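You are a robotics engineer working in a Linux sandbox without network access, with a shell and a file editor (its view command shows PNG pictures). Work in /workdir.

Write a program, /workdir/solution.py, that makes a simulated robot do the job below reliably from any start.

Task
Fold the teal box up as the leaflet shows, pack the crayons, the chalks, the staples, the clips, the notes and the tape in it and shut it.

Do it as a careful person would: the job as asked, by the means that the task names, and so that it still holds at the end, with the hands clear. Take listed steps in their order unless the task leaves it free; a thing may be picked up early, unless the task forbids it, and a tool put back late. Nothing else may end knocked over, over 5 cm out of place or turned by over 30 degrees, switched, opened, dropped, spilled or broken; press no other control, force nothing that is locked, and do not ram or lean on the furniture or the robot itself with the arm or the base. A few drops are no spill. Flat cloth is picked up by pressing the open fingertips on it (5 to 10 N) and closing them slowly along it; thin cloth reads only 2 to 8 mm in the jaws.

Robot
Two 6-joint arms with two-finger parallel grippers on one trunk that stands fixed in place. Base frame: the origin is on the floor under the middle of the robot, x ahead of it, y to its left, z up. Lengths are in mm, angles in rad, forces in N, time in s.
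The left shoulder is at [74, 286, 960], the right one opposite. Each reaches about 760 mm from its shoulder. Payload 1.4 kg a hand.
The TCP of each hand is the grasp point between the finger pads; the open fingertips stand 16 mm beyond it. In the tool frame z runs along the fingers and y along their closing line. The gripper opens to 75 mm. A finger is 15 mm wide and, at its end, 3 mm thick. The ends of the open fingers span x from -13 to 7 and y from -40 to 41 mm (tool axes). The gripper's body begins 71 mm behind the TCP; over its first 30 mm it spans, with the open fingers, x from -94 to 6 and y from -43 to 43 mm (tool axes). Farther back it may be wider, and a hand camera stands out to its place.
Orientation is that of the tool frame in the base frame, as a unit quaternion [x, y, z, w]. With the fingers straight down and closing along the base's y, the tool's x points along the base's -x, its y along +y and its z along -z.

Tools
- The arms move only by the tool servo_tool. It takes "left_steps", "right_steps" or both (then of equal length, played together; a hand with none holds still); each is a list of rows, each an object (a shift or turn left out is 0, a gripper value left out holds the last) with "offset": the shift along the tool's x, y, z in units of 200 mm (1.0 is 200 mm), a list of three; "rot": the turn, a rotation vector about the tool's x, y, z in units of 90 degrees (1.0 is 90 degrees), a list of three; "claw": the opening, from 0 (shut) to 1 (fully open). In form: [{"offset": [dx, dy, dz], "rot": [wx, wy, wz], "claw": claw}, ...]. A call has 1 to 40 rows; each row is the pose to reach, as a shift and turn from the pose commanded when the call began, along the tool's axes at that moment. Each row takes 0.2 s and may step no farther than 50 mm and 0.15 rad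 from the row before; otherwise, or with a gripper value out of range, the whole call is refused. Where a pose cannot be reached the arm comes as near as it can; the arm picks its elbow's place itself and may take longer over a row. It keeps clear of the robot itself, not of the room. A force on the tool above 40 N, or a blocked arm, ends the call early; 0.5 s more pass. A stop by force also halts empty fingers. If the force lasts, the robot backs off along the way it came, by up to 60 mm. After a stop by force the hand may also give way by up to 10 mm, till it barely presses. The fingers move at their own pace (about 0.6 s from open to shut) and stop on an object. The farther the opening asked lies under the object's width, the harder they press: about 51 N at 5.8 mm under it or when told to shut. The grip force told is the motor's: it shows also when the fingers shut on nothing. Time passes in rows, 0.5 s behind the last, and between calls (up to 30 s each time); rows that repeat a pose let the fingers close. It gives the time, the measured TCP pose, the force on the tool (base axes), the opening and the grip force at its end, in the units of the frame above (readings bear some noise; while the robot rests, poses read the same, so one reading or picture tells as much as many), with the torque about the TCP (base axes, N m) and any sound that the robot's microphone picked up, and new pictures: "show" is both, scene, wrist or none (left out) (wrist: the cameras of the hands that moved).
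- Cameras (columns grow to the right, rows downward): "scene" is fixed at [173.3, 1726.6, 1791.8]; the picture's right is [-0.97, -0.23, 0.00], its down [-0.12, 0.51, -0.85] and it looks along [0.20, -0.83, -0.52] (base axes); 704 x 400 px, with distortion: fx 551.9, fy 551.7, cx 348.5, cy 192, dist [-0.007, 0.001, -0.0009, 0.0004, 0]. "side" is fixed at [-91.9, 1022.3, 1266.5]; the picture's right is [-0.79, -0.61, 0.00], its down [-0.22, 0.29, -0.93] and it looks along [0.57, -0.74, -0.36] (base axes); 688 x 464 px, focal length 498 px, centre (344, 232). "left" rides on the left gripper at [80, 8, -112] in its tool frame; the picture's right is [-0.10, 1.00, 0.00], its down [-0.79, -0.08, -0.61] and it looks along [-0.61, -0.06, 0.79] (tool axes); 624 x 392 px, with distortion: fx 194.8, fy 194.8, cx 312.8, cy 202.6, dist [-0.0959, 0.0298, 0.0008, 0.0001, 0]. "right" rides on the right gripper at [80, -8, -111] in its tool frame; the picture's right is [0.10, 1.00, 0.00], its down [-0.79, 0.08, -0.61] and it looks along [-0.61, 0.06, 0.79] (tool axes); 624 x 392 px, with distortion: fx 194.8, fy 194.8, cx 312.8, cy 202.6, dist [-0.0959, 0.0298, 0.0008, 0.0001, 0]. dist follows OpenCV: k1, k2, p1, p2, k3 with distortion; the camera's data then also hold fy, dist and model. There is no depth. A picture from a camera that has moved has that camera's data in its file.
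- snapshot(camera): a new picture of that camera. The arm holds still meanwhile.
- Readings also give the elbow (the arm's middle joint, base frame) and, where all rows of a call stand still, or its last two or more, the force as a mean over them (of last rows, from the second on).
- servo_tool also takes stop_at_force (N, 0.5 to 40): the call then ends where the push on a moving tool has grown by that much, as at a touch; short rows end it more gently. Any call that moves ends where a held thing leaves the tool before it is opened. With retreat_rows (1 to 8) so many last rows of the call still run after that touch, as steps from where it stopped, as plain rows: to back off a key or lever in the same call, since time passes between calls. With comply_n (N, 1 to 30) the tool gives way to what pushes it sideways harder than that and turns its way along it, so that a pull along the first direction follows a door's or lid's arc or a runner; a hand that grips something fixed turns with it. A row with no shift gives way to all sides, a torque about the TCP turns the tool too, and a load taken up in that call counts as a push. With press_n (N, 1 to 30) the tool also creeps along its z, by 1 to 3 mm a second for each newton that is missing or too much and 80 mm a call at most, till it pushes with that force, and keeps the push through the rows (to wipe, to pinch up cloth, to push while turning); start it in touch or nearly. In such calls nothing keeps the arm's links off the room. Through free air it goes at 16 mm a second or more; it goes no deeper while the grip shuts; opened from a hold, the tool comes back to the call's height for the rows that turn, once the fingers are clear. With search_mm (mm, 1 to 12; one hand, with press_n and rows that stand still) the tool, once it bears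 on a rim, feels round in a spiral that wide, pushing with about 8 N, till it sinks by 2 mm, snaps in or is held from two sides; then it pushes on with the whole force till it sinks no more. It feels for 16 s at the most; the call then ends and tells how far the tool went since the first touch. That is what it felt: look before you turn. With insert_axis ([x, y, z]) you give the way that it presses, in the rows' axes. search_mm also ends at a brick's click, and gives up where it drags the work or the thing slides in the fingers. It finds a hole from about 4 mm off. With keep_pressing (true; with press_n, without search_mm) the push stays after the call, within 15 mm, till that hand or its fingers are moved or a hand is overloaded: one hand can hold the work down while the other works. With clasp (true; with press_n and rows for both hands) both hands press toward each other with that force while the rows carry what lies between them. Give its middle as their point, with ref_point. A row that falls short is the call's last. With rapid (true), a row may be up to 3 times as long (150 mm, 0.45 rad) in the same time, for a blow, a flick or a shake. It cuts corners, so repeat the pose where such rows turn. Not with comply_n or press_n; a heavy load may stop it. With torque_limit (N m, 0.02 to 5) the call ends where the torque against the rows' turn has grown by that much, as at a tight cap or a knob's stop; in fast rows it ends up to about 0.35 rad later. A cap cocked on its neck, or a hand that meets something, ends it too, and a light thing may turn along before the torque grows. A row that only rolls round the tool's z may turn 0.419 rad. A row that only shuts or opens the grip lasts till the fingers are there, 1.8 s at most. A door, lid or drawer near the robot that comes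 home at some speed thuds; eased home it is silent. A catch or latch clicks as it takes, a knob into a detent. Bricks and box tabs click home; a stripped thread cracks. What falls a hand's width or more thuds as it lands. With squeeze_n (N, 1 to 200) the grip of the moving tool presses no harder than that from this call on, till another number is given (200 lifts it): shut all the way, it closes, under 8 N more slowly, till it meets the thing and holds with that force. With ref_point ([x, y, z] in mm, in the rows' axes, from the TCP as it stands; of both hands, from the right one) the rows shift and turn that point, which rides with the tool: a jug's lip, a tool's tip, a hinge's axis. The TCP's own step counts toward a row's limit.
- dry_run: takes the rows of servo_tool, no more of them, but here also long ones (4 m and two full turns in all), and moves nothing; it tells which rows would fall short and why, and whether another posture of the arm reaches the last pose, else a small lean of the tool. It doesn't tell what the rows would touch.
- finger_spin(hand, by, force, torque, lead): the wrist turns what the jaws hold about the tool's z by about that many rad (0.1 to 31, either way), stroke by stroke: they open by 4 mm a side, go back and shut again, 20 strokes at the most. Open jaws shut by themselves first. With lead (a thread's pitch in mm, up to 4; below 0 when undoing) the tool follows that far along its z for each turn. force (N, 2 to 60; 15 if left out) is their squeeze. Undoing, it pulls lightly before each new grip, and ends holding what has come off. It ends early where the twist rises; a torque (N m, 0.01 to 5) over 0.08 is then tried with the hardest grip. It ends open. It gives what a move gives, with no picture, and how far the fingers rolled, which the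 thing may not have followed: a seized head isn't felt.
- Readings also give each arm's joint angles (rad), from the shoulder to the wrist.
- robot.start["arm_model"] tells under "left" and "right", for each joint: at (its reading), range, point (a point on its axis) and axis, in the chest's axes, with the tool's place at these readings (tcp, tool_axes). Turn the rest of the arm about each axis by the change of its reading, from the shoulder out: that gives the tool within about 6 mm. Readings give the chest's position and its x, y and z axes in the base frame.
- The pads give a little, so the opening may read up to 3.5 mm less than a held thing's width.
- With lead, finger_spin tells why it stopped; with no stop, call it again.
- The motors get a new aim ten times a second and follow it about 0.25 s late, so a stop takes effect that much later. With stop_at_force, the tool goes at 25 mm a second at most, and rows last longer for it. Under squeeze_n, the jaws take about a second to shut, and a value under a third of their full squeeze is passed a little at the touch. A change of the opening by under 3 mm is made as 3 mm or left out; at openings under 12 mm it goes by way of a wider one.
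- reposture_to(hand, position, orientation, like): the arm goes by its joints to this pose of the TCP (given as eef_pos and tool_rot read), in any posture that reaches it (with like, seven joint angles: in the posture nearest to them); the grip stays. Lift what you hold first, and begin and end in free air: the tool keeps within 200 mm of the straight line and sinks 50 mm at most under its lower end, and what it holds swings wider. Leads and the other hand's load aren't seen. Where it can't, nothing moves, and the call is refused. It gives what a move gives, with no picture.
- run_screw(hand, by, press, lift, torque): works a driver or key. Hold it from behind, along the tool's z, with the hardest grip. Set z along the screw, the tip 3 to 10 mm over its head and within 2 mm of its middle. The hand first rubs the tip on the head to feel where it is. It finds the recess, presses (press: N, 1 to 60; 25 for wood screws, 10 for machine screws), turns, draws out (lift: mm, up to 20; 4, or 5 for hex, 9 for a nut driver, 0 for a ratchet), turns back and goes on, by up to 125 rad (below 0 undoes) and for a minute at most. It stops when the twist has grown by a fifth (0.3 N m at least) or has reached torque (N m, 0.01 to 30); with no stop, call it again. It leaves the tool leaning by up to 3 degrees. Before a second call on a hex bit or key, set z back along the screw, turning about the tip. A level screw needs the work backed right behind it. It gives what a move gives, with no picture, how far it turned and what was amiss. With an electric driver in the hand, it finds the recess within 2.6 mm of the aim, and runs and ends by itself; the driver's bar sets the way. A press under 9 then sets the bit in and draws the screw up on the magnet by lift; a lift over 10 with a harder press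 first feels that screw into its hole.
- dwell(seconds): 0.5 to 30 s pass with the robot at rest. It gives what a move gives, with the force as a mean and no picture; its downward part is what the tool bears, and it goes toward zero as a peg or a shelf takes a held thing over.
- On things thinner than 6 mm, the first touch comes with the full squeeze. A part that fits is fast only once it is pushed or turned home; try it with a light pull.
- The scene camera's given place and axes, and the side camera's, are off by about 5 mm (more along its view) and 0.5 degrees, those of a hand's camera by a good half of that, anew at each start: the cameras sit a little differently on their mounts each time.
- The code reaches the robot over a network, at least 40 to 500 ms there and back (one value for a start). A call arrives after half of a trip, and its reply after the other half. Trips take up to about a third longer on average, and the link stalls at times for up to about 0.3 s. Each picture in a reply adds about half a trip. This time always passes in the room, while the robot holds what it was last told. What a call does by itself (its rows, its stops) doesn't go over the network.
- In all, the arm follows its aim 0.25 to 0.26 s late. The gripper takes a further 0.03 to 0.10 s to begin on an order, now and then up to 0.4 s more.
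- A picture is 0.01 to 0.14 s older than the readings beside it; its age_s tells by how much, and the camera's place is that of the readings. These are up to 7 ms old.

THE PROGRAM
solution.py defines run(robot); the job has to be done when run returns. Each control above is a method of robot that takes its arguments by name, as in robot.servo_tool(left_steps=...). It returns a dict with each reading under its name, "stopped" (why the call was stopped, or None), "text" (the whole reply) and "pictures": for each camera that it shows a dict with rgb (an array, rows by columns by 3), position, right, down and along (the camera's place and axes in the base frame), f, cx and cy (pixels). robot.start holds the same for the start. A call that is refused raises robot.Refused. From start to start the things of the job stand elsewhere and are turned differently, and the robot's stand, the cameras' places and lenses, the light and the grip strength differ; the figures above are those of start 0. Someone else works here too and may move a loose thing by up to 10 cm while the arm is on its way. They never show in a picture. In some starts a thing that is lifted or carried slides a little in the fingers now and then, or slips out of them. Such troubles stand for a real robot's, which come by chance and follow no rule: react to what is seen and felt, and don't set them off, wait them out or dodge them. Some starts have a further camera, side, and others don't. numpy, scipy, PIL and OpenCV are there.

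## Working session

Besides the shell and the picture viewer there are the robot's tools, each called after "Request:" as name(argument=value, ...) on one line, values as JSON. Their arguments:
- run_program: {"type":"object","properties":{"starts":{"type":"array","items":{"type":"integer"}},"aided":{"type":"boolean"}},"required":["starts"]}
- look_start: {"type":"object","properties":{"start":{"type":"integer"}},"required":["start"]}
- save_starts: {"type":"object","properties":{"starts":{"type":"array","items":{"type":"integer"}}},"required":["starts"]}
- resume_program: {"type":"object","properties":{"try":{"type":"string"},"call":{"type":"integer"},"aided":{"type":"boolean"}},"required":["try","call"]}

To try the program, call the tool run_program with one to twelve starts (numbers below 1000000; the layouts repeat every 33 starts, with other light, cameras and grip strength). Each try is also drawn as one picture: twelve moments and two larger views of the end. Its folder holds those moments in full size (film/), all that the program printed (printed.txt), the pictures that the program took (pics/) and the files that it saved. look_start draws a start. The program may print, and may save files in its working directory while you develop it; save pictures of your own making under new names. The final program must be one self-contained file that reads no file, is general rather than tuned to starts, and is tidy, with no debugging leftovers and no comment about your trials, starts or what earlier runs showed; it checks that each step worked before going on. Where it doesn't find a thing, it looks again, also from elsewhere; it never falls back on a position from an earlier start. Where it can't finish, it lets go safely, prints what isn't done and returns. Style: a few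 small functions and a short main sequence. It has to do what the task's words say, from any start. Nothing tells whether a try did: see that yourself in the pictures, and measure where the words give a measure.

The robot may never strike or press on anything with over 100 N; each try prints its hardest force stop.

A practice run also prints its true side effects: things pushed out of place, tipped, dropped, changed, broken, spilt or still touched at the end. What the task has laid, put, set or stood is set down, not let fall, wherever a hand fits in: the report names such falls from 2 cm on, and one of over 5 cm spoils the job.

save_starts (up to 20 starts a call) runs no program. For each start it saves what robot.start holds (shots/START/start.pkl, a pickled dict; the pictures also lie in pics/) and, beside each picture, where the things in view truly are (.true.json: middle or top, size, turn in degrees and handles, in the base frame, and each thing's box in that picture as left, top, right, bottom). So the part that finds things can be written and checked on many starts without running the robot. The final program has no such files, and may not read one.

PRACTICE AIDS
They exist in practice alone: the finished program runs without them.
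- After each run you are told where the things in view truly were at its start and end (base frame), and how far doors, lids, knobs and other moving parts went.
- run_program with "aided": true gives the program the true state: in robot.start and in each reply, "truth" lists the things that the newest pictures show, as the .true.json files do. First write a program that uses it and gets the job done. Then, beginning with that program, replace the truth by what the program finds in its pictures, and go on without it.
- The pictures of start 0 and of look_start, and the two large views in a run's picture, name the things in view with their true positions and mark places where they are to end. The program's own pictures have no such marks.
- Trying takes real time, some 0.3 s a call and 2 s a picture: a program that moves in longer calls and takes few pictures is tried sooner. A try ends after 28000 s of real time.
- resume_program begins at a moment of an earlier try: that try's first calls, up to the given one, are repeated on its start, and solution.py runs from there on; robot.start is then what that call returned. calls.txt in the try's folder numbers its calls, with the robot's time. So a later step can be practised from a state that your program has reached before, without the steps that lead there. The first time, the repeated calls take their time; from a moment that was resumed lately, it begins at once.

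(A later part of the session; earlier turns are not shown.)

```bash
cd /workdir; ls; wc -l src/*.py; cat src/h_tray.py
```

```text
__pycache__
b1.pkl
b1.py
b1a.py
b2.py
bench.py
cache.py
cal1.pkl
cal1.py
cal2.py
cases
cases.py
col.py
cs.py
dbg.py
dg1.py
dg2.py
dry1.py
dry2.py
dry3.pkl
dry3.py
dry4.pkl
dry4.py
dry5.pkl
dry5.py
dry6.py
dry7.py
dry8.py
dry_all.pkl
dv.py
e94.py
e95.py
e96.py
e97.py
ed.py
ex_ear.py
feas.py
harness.py
kin.py
kin0.py
kp.py
lay.py
lay2.py
lg.py
ll.sh
mis.py
mk.py
mock.py
mockall.py
mont.py
outl.pkl
outl.py
pic.py
pics
plan.py
rl.py
runs
sh.py
shots
sm.py
sol.py
solution.py
src
src_083
src_085
src_086
src_087
src_089
src_093
src_094
src_095
src_096
src_old
st1.py
start0
t1.py
t2.py
t3.py
t4.py
t5.py
t_bias.py
t_bias2.py
t_edge.py
t_nudge.py
t_nudge2.py
t_pack.py
t_pack2.py
t_tuck.py
tc.py
tmap.py
up.py
v
wrong.py
xl.py
   102 src/a_geom.py
    83 src/b_view.py
   206 src/c_box.py
    61 src/c_things.py
   286 src/d_arm.py
   237 src/e_look.py
    61 src/e_map.py
   261 src/f_plan.py
   117 src/g_fold.py
   245 src/h_tray.py
   189 src/i_pack.py
   194 src/j_lid.py
    76 src/k_main.py
     6 src/z_dev.py
  2124 total
# ---------------------------------------------------------------- ears and walls

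SWEPT = 157                                                  # how far an ear is bent, so as to rest clear of the rising wall
FINGERTIPS = np.array([(x, y, z) for xs, half, z in (((-7, 5), 3, 0), ((-28, 5), 8.7, -30)) for x in xs for y in (-half, half)])


def floor_points(rows):
    return np.array([(x, y, CARD) for x in (-55, 0, 55) for y in rows])


def behind_ear(job, name, yaw, angle):
    """The pose in which the shut fingertips touch the back of an ear at this angle, leaning so that they alone do."""
    side, outward = PANELS[name][:2]
    ear = job.panel(name, {name: angle, side: 90})
    ahead, hand = ear[:3, 2], pointing((0, 0, 0), yaw)
    reaches = apply(hand, FINGERTIPS) @ ahead
    hand = turn(np.cross(ahead, Z), heading([30, reaches[4:].max() - reaches[:4].max() + 2])) @ hand
    corners = apply(hand, FINGERTIPS[:4])
    middle = corners.mean(0)
    height = np.interp(angle, (0, 60), (8.5, 17)) + middle[2] - corners[:, 2].min()
    depth = ((corners - middle) @ ahead).max()
    return shift(*apply(ear, (106.5 + height) * PANELS[side][1] + 113 * outward - depth * Z) - middle) @ hand


def beside(job, name, yaw, distance):
    """The pose with the shut fingertips at this distance outside the side that bears an ear."""
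    spot, (side, outward) = behind_ear(job, name, yaw, 0), PANELS[name][:2]
    return shift(*distance * PANELS[side][1] - 70 * outward + (33 - spot[2, 3]) * Z) @ spot


def ear_ways(job, name):
    """Hands for sweeping an ear.  They must touch it low down at first, or the side leans over and the ear jams."""
    yaws = range(0, 360, 20)
    poses = np.array([[behind_ear(job, name, yaw, angle) for angle in (-68, -20, 30, 90, SWEPT)] + [beside(job, name, yaw, 15)]
                      for yaw in yaws])
    free = clearance(poses[:, :-1], 0, job.raised([name])).min(1)
    penalties = 60 * (1 + poses[:, :, 2, 2]).mean(1) + 2 * np.maximum(5 - free, 0)
    held = floor_points(-PANELS[name][1][1] * np.array([0, 42]))
    return Ways(yaws, poses, penalties, floor_points([-40, 40]), held=held, walls=job.raised()[::2])


def right_side(job, arm, name, yaw):
    """Push the side that bears an ear upright again; one that leans outward would let the wall jam the ear."""
    side, outside = PANELS[name][0], beside(job, name, yaw, 18)
    job.move(arm, job.aims([shift(*18 * PANELS[side][1]) @ behind_ear(job, name, yaw, 0), outside]))
    job.move(arm, job.placed([Aim(beside(job, name, yaw, 0), 0, -4 * PANELS[side][1])] * 3), step=5)
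    trace(job, arm, 'side')
    job.move(arm, job.aims([outside]), step=10)
    job.angles[side] = 91


def fold_ear(job, name):
    """Sweep an ear in with the shut fingertips, while the other hand holds the floor."""
    def sweep(yaw):
        start = job.angles[name]
        return [Aim(behind_ear(job, name, yaw, angle), 0, job.panel(name, {name: angle})[:3, 2] * np.clip((angle - start) / 10, 0, 2.2))
                for angle in np.linspace(start - 24, SWEPT, 18)]

    def step():
        arrange(job, [ear_ways(job, name)], 25)
        arm, yaw = hold_floor(job, ear_ways(job, name), sweep, 70)
        aims = job.placed(sweep(yaw))
        job.move(arm, aims + aims[-1:] * 2, step=15)
        job.wait(3)
        trace(job, arm, f'ear {yaw} {job.local(arm)[:3, 2].round(1)} {job.local(arm)[:3, 0].round(1)}')
        job.move(arm, job.aims([behind_ear(job, name, yaw, angle) for angle in range(130, 49, -20)]))
        if 'front' in name:
            right_side(job, arm, name, yaw)
        job.move(arm, [Aim(shift(0, 0, 70) @ arm.goal)])
        park(job, arm)
        lift_off(job, job.other(arm))

    work_on(job, name, 78, step, 2)
    require(work_on(job, name, 66, step, 3), f'the {name} would not fold')


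def lid_corners(job, changes={}):
    return apply(job.panel('lid', changes), [(x, y, 0) for x in (-102, 102) for y in (119, 270)])


def tipped(wall, angle):
    """The tray's pose when tipped over a wall's hinge."""
    outward = PANELS[wall][1]
    return turn(np.cross(Z, outward), angle, 74 * outward)


def tip_ways(job, wall, most):
    """Grips for tipping the tray.  They must be near the hinge, or the tray turns in the jaws."""
    outward, flat = PANELS[wall][1], job.raised(changes={wall: 0})
    grips, penalties = side_grips(job, outward[1] * np.array([33, 44, 55]), range(-40, 41, 10), 36)
    poses = np.array([tipped(wall, angle) for angle in np.linspace(0, most, 4)]) @ grips[:, None]
    penalties += 4 * np.maximum(12 - clearance(poses[:, -1], 0, flat[(flat @ outward > 120) | (flat[:, 2] < 0)]), 0)
    penalties += np.maximum(50 - spots_at(grips, [-FINGER_END * Z])[:, 0] @ outward, 0) / 2.2
    footing = [(x, outward[1] * y, 0) for x in (-70, 70) for y in (0, 145)]
    return Ways(grips, poses, penalties, footing, down=5, swept=lid_corners(job, {'back wall': 0}))


def raise_wall(job, wall, most, wanted, later=()):
    """Take the tray by a side and tip it over a wall's hinge, so that the table bends the wall up."""
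    def step():
        arrange(job, [tip_ways(job, wall, most), *later])
        arm, grip = choose(job, tip_ways(job, wall, most))
        grasp(job, arm, grip, 26, 200)
        route = [Aim(job.frame @ shift(0, 0, np.interp(angle, (0, 13, 30, 50), (0, 7, 7, 0))) @ tipped(wall, angle) @ grip,
                     0, -np.interp(angle, (30, 50), (2, 5)) * Z) for angle in np.linspace(0, most, 13)]
        job.move(arm, route + route[-1:] * 3)
        trace(job, arm, 'tip')
        job.move(arm, [aim._replace(push=-2 * Z) for aim in route[::-2]] + job.aims([grip]))
        release(job, arm, 34)

    work_on(job, wall, wanted, step, 4)
    require(job.angles[wall] > 10, f'the {wall} would not rise')


# The front flap's way over the ears: the angles of its three creases, the hand's lean and gap, the push in and up.
RAISING = [(90, 20, 9, 8, 55, 8, -6), (91, 36, 9, 8, 55, 7, -8), (91, 54, 9, 10, 55, 5, -10), (91, 72, 10, 10, 55, 3, -12),
           (91, 88, 10, 6, 45, 2, -13)]
CURLING = [(91, 90, 25, 0, 42, 1, -16), (91, 85, 50, 0, 30, 0, -14), (91, 80, 80, 0, 14, 0, -10), (90, 90, 90, 0, 9, 0, -5)]
# For a flap that is bent already: the outer fingertip's y and z, the hand's lean and gap, the push in and up.
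PROPPING = [(-128, 26, 35, 72, 0, 0), (-100, 28, 35, 72, 1, 0), (-78, 36, 35, 72, 9, 0), (-78, 36, 33, 50, 7, -4),
            (-78, 35, 20, 44, 4, -10), (-79, 34, 8, 44, 1, -13)]
FLAP = ['front wall', 'wall top', 'inner wall']
HANDS = list(itertools.product((1, -1), (0, 10, 20)))        # which way round the hand is, and its lean along the wall


def behind_flap(job, hand, wall, top, fold, lean, gap):
    """The pose with the inner fingertip behind the front flap's end, at these angles of its creases."""
    flip, pitch = hand
    edge = apply(job.panel('inner wall', dict(zip(FLAP, (wall, top, fold)))), [-20 * flip, -169, 0])
    cos, sin = cos_sin(max(wall + top + fold, 100 - lean))
    tip = np.maximum(edge + 11 * np.array([0, cos, -sin]) - Y * 3 * (wall + top + fold < 190), [-np.inf, -np.inf, 13])
    return pointing(tip, 90, lean, 90 * flip) @ turn(Y, -pitch) @ shift(0, -flip * gap / 2, 0)


def before_wall(hand, y, z, lean, gap):
    """The pose with the outer fingertip at a point in front of the wall."""
    flip, pitch = hand
    return pointing([-20 * flip, y, z], 90, lean, 90 * flip) @ turn(Y, -pitch) @ shift(0, flip * gap / 2, 0)


def astride(hand, rock=0):
    """The pose with the jaws deep down on both sides of the double wall."""
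    flip, pitch = hand
    return pointing([-10 * flip, -68, 16], 90, 0, 90 * flip) @ turn(Y, -pitch) @ turn(Y, -rock, -15 * Z)


def roll_path(job, hand):
    """The aims that take the front flap from where it stands to where it is shut."""
    wall, top, fold = (job.angles[name] for name in FLAP)
    rows = [(wall - 5, top, fold, 10, 55, -2, 0), (max(70, wall), top + 5, fold + 4, 10, 55, 4, -1), *RAISING, *CURLING]
    aims = [Aim(behind_flap(job, hand, *row[:5]), row[4], (0, *row[5:])) for row in rows]
    propping = [Aim(before_wall(hand, *row[:4]), row[3], (0, *row[4:])) for row in PROPPING]
    return aims if top + fold < 38 else propping + aims[-len(CURLING):]


def roll_ways(job):
    rolling = np.array([[roll_path(job, hand)[index].pose for index in (0, 2, -4)] for hand in HANDS])
    held = np.array([(x, y, CARD) for x in (-45, 0, 45) for y in (30, 55)])
    return Ways(HANDS, np.hstack([rolling, rock_ways().poses]), [5 - pitch / 4 for _, pitch in HANDS],
                floor_points([-74, 55]), 16, -0.6 * Y, held, job.raised()[::2])


def rock_ways():
    poses = np.array([[astride(hand, -12), astride(hand, 12)] for hand in HANDS])
    return Ways(HANDS, poses, [pitch / 4 for _, pitch in HANDS], floor_points([-74, 55]), down=21)


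def top_ways():
    spots = np.array([turn(Y, tilt, np.array([0, -66, 50])) @ pointing([0, -66, 50], 90, 4, roll)
                      for tilt in range(-30, 31, 10) for roll in (0, 180)])
    return Ways(spots, spots[:, None], 60 * (1 + spots[:, 2, 2]), floor_points([-74, 0]), down=22)


def rock_in(job, arm, hand):
    """Squeeze the double wall and rock it downward, so that its tabs find their slots."""
    job.move(arm, job.aims([astride(hand)] * 6, 0), squeeze_n=24)
    rocks = [astride(hand, rock) for rock in (0, 12, -12, 12, -12, 12, -12, 0) for _ in range(3)]
    job.move(arm, job.aims(rocks, 0, 21), step=10)
    trace(job, arm, 'rocked')
    job.move(arm, job.aims([astride(hand)] * 2) + job.aims([astride(hand)] * 4 + [shift(0, 0, 90) @ astride(hand)], 50),
             squeeze_n=200)


def steadied(arm, aim, axis):
    """An aim set back along an axis, since its downward push shifts the hand where the card gives way."""
    joints = arm.solve(aim.pose)[0]
    drift = (arm.tip(joints + arm.give(joints, aim.push * Z)) - arm.tip(joints))[:3, 3] @ axis
    return aim._replace(pose=shift(*-0.45 * drift * axis) @ aim.pose)


def roll_flap(job):
    """Roll the front flap over the ears with one finger and squeeze it shut against the other."""
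    arrange(job, [roll_ways(job), top_ways()], 25)
    arm, hand = hold_floor(job, roll_ways(job), lambda hand: roll_path(job, hand), 45, 21)
    job.move(job.other(arm), [Aim(None, None, job.frame[:3, :3] @ [0, -3, -21])])
    aims = [steadied(arm, aim, job.frame[:3, 1]) for aim in job.placed(roll_path(job, hand))]
    for part in (aims[:-7], aims[-7:-5], aims[-5:-4], aims[-4:-2], aims[-2:] + [aims[-1]._replace(gap=0)] * 4):
        job.move(arm, part + part[-1:], step=5, squeeze_n=200)
        trace(job, arm, 'roll')
    if 7 < arm.opening < 12:
        job.angles.update(dict.fromkeys(FLAP, 90))
        job.move(arm, [Aim(None, 20)] * 3 + job.aims([astride(hand)]), step=8)
        lift_off(job, job.other(arm))
        park(job, job.other(arm))
        return rock_in(job, arm, hand)
    job.move(arm, [Aim(None, 55)] * 3 + job.aims([shift(0, -10, 90) @ astride(hand)]), step=8)
    park(job, arm)
    lift_off(job, job.other(arm))


def seat_wall(job):
    """Press the double wall down on its top."""
    arrange(job, [top_ways()])
    arm, spot = choose(job, top_ways())
    hover(job, arm, spot, 0, 80)
    press(job, arm, spot, 0, 22)
    trace(job, arm, 'top')
    job.move(arm, job.aims([spot, shift(0, 0, 80) @ spot]))


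def rock_again(job):
    arrange(job, [rock_ways(), top_ways()])
    arm, hand = choose(job, rock_ways())
    hover(job, arm, astride(hand), 40)
    job.move(arm, job.aims([astride(hand)]), step=8)
    rock_in(job, arm, hand)


def lock_wall(job):
    """Make the double front wall and work it down till its tabs click home."""
    def is_double():
        return job.clicks or sum(map(job.angles.get, FLAP)) > 240

    sprung = itertools.product(range(12, 69, 8), range(0, 61, 10), (0, 25, 45, 65))
    guesses = [dict(zip(FLAP, angles)) for angles in (*sprung, (90, 90, 90))]
    for _ in range(8):
        attempt(job, rock_again if is_double() else roll_flap, job)
        if not job.clicks:
            review(job, guesses)
        if is_double():
            job.angles.update(dict.fromkeys([*FLAP, *SIDES, 'left front ear', 'right front ear'], 90))
            attempt(job, seat_wall, job)
        if job.clicks:
            return
    raise Failed('the front wall would not lock')
```

```bash
cd /workdir; cat src/g_fold.py src/k_main.py src/z_dev.py
```

```text
# ---------------------------------------------------------------- creasing a flap with one hand

LEAN, NIP = 50, 9


class Crease:
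    """A way for the jaws to stand across a hinge: one finger on the flat card, the other beyond the flap's edge."""

    def __init__(self, name, along, flip, pitch):
        _, self.outward, distance, outline = PANELS[name]
        self.length = max(np.dot(outline, self.outward[:2])) - distance
        self.force = 2.1 * np.ptp(np.dot(outline, np.cross(Z, self.outward)[:2])) / self.length
        self.hinge = self.outward * distance + abs(np.cross(Z, self.outward)) * along
        self.name, self.flip, self.pitch = name, flip, pitch

    def pose(self, inside, lean, gap, height=0):
        """The inner fingertip this far inside the hinge, the hand leaning inward over it."""
        cos, sin = cos_sin(lean)
        span, across = self.outward * cos + Z * sin, self.flip * np.cross(self.outward, Z)
        along = self.outward * sin - Z * cos
        axes = np.array([across, np.cross(along, across), along]).T @ turn(Y, -self.pitch)[:3, :3]
        corner = axes[:, 0] * (5 if self.pitch > 0 else -7 if self.pitch < 0 else 0)
        return pose(axes, self.hinge - self.outward * inside + Z * (CARD + height) + span * gap / 2 - corner)

    def stance(self, inside, angle, depth):
        """The lean and the gap at which the outer finger holds the flap at this angle, its edge that far up the pad."""
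        cos, sin = cos_sin(angle)
        edge = np.array([inside + self.length * cos, self.length * sin - CARD / 2])
        face = edge - 9 * np.array([cos, sin]) + CARD / 2 * np.array([sin, -cos])
        lean = heading(edge) - np.degrees(np.arcsin(min(depth / norm(edge), 1)))
        lean = np.clip(min(max(lean, angle - 90), heading(face)), -3, LEAN)
        crossing = (inside * sin + CARD) / np.sin(np.radians(angle - lean)) if angle > 90 + lean else 0
        return lean, max(edge @ cos_sin(lean), crossing)


def crease_ways(job, name):
    middle = 200 if 'wing' in name else 0
    options = [Crease(name, middle + along, flip, pitch)
               for along in (-16, 16) for flip in (1, -1) for pitch in range(-15, 36, 5)]
    poses = np.array([[way.pose(20, lean, 50) for lean in (-3, LEAN)] for way in options])
    free = clearance(poses, 50, job.raised([name, *(other for other in NAMES if PANELS[other][0] == name)])).min(1)
    footing = [way.hinge + way.outward * reach for way in (options[0], options[-1]) for reach in (15, -60)]
    return Ways(options, poses, [abs(way.pitch) for way in options] + 10 * np.maximum(10 - free, 0), footing, 27, PANELS[name][1])


def stand(job, arm, way, inside, lean, gap, force):
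    """Set the inner finger down on the card and press."""
    hover(job, arm, way.pose(inside, lean, gap), gap, 45)
    press(job, arm, way.pose(inside, lean, gap), gap, force)


def let_go(job, arm, way, inside, held, free):
    """Let the flap spring back, going from one lean and gap to another about the inner finger, and lift the hand off."""
    stances = np.linspace(held, free, 6)[1:]
    job.move(arm, [Aim(job.frame @ way.pose(inside, lean, gap), gap, -6 * Z) for lean, gap in stances])
    job.move(arm, job.aims([way.pose(inside, *free, height) for height in (0, 6, 70)]))


def pry(job, arm, way, extra, down=25):
    """Break a flat flap's crease: nip its cut edge against the finger on the card and rock the hand inward."""
    away = unit((way.hinge - apply(inv(job.frame), arm.shoulder)) * [1, 1, 0]) @ way.outward
    gap, lean = way.length + NIP + 5.5, -4 - 4 * max(away, 0) - extra       # the load tips the hand away from the shoulder
    stand(job, arm, way, NIP, lean, gap, down)
    job.move(arm, job.aims([way.pose(NIP, lean, gap - 5)] * 6, 0, down), squeeze_n=22)
    job.move(arm, job.aims([way.pose(NIP, lean, gap - 6) for lean in np.linspace(lean + 8, 32, 5)], 0, down))
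    job.move(arm, job.aims([way.pose(NIP, LEAN, gap - 7)], 0, down), squeeze_n=2 * way.force)
    trace(job, arm, f'pry {away:.1f} {lean:.0f}')
    let_go(job, arm, way, NIP, (LEAN, gap - 7), (10, JAWS))


def flatten(job, arm, way, inside, seconds, force=28):
    """With the outer fingertip on the flap that leans far over, press it down onto the card and let it up again."""
    def aim(angle, force):
        cos, sin = cos_sin(angle)
        radius = min(way.length - 7, inside * cos_sin(48)[1] / cos_sin(228 - angle)[1])
        tip = radius * np.array([cos, sin]) + CARD / 2 * np.array([sin, -cos - 1]) + [inside, 0]
        return job.placed([Aim(way.pose(inside, heading(tip), norm(tip)), norm(tip), -force * (Z + way.outward / 4))])[0]

    job.move(arm, [aim(angle, force) for angle in (138, 144, 150, 156, 162, 168, 174, 174, 174)], step=8, squeeze_n=200)
    job.wait(seconds)
    trace(job, arm, 'flat')
    job.move(arm, [aim(angle, force) for angle, force in ((165, 20), (150, 14), (135, 12))], step=8)


def fold_over(job, arm, way, most, seconds=0, down=24):
    """Stand one finger on the card and carry the raised flap over with the other, like a pair of compasses."""
    start = job.angles[way.name]
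    depth = 12 if start > 50 else min(way.length * cos_sin(start)[1], 30)
    inside = max(spot for spot in range(10, int(way.length) + 7) if way.stance(spot, start, depth)[1] < JAWS - 7)
    lean, gap = way.stance(inside, start, depth)
    most = min(most, LEAN + np.degrees(np.arccos(max((4 - inside * cos_sin(LEAN)[0]) / way.length, -1))))
    stand(job, arm, way, inside, lean, JAWS, down)
    stances = [(lean, opening) for opening in np.linspace(JAWS, gap, 5)]
    stances += [way.stance(inside, angle, depth) for angle in np.r_[start:most:6, [most] * 3]]
    job.move(arm, [Aim(job.frame @ way.pose(inside, lean, gap), max(gap - 4, 0), -down * Z)
                   for lean, gap in stances], squeeze_n=2.5 * way.force)
    trace(job, arm, f'fold {inside} {most:.0f} {stances[-1][0]:.0f} {stances[-1][1]:.0f}')
    if seconds:
        flatten(job, arm, way, inside, seconds)
    let_go(job, arm, way, inside, stances[-1], (max(lean, 3), JAWS))


def crease(job, name, wanted, later=(), tries=9):
    """Bend a flap of the flat card so far over that it comes to rest at the wanted angle."""
    def step():
        arrange(job, [crease_ways(job, flap) for flap in (name, *later)])
        arm, way = choose(job, crease_ways(job, name))
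        trace(job, arm, f'choose way {way.flip} {way.pitch}')
        if job.angles[name] < 8:
            pry(job, arm, way, next(extras))
        elif job.angles[name] <= 50:
            fold_over(job, arm, way, 117)
        else:
            fold_over(job, arm, way, 132 if wanted > 75 else 126, 0 if wanted < 75 else 12)

    extras = itertools.cycle((0, 2.5, -2))
    return work_on(job, name, wanted, step, tries)
# ---------------------------------------------------------------- the job

def get_bearings(job):
    """Find the blank, learn the arms' errors on it, map the table and find the things to pack."""
    find_blank(job)
    require(any(calibrate(job, reach) for reach in (620, 560, 500)), 'the box could not be measured')
    views = survey(job)
    map_table(job, views)
    job.things = {name: locate(views, name, BOARD) for name in THINGS}
    for name in THINGS:
        if job.things[name] is None:
            seek(job, name)


def fold_sides(job):
    """Raise the side that is easier to reach, as a handle for moving the box, and crease both till they stand."""
    for index in range(4):
        sides = sorted(SIDES, key=lambda name: costs(job, crease_ways(job, name), job.frame[None]).min())
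        if any(job.angles[name] > 50 for name in SIDES) or crease(job, sides[index % 2], 51, tries=4):
            break
    for name in sorted(SIDES, key=job.angles.get, reverse=True):
        crease(job, name, 51)
        crease(job, name, 92, tries=3)
        require(job.angles[name] > 82, f'the {name} would not stand')


def fold_front(job):
    for name in ('left front ear', 'right front ear'):
        fold_ear(job, name)
    raise_wall(job, 'front wall', 70, 24, [roll_ways(job)])


def fold_back(job):
    for name in ('left back ear', 'right back ear'):
        fold_ear(job, name)
    for name, wanted, later in (('left wing', 91, ['right wing', 'tuck']), ('right wing', 91, ['tuck']), ('tuck', 62, [])):
        crease(job, name, 51, later)
        crease(job, name, wanted, later, 4)
        require(job.angles[name] > wanted - 7, f'the {name} would not fold')
    raise_wall(job, 'back wall', 76, 18)


def pack_all(job):
    """Pack the things, the easiest first, with the box where the lid can be shut too."""
    steps = [lid_ways(job)] + [ways for ways in (pack_ways(job, name) for name in job.things) if ways.penalties.min() < AWKWARD]
    arrange(job, steps, 40, len(steps))
    while job.things:
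        pack(job, min(job.things, key=lambda name: max(costs(job, pack_ways(job, name), job.frame[None]).min(), 20)))


def persist(job, step):
    """Do a step, taking it up again where a move was cut short."""
    for _ in range(4):
        try:
            return step(job)
        except (Stopped, job.robot.Refused):
            recover(job)
    raise Failed('the arms were stopped again and again')


def run(robot):
    job = Job(robot)
    steps = {'finding the box and the things': get_bearings, 'folding the sides': fold_sides,
             'raising the front': fold_front, 'locking the front wall': lock_wall,
             'folding the back and the flaps of the lid': fold_back, 'packing': pack_all, 'shutting the lid': shut_lid}
    try:
        for title in list(steps):
            persist(job, steps[title])
            del steps[title]
        print('The box is folded, packed and shut.')
    except Failed as trouble:
        print(f'Given up, as {trouble}. Not done: {"; ".join(steps)}.')
        recover(job)
    for arm in job.arms:
        with contextlib.suppress(Stopped):
            park(job, arm)
def trace(*args):
    pass


def mark(*args):
    pass
```

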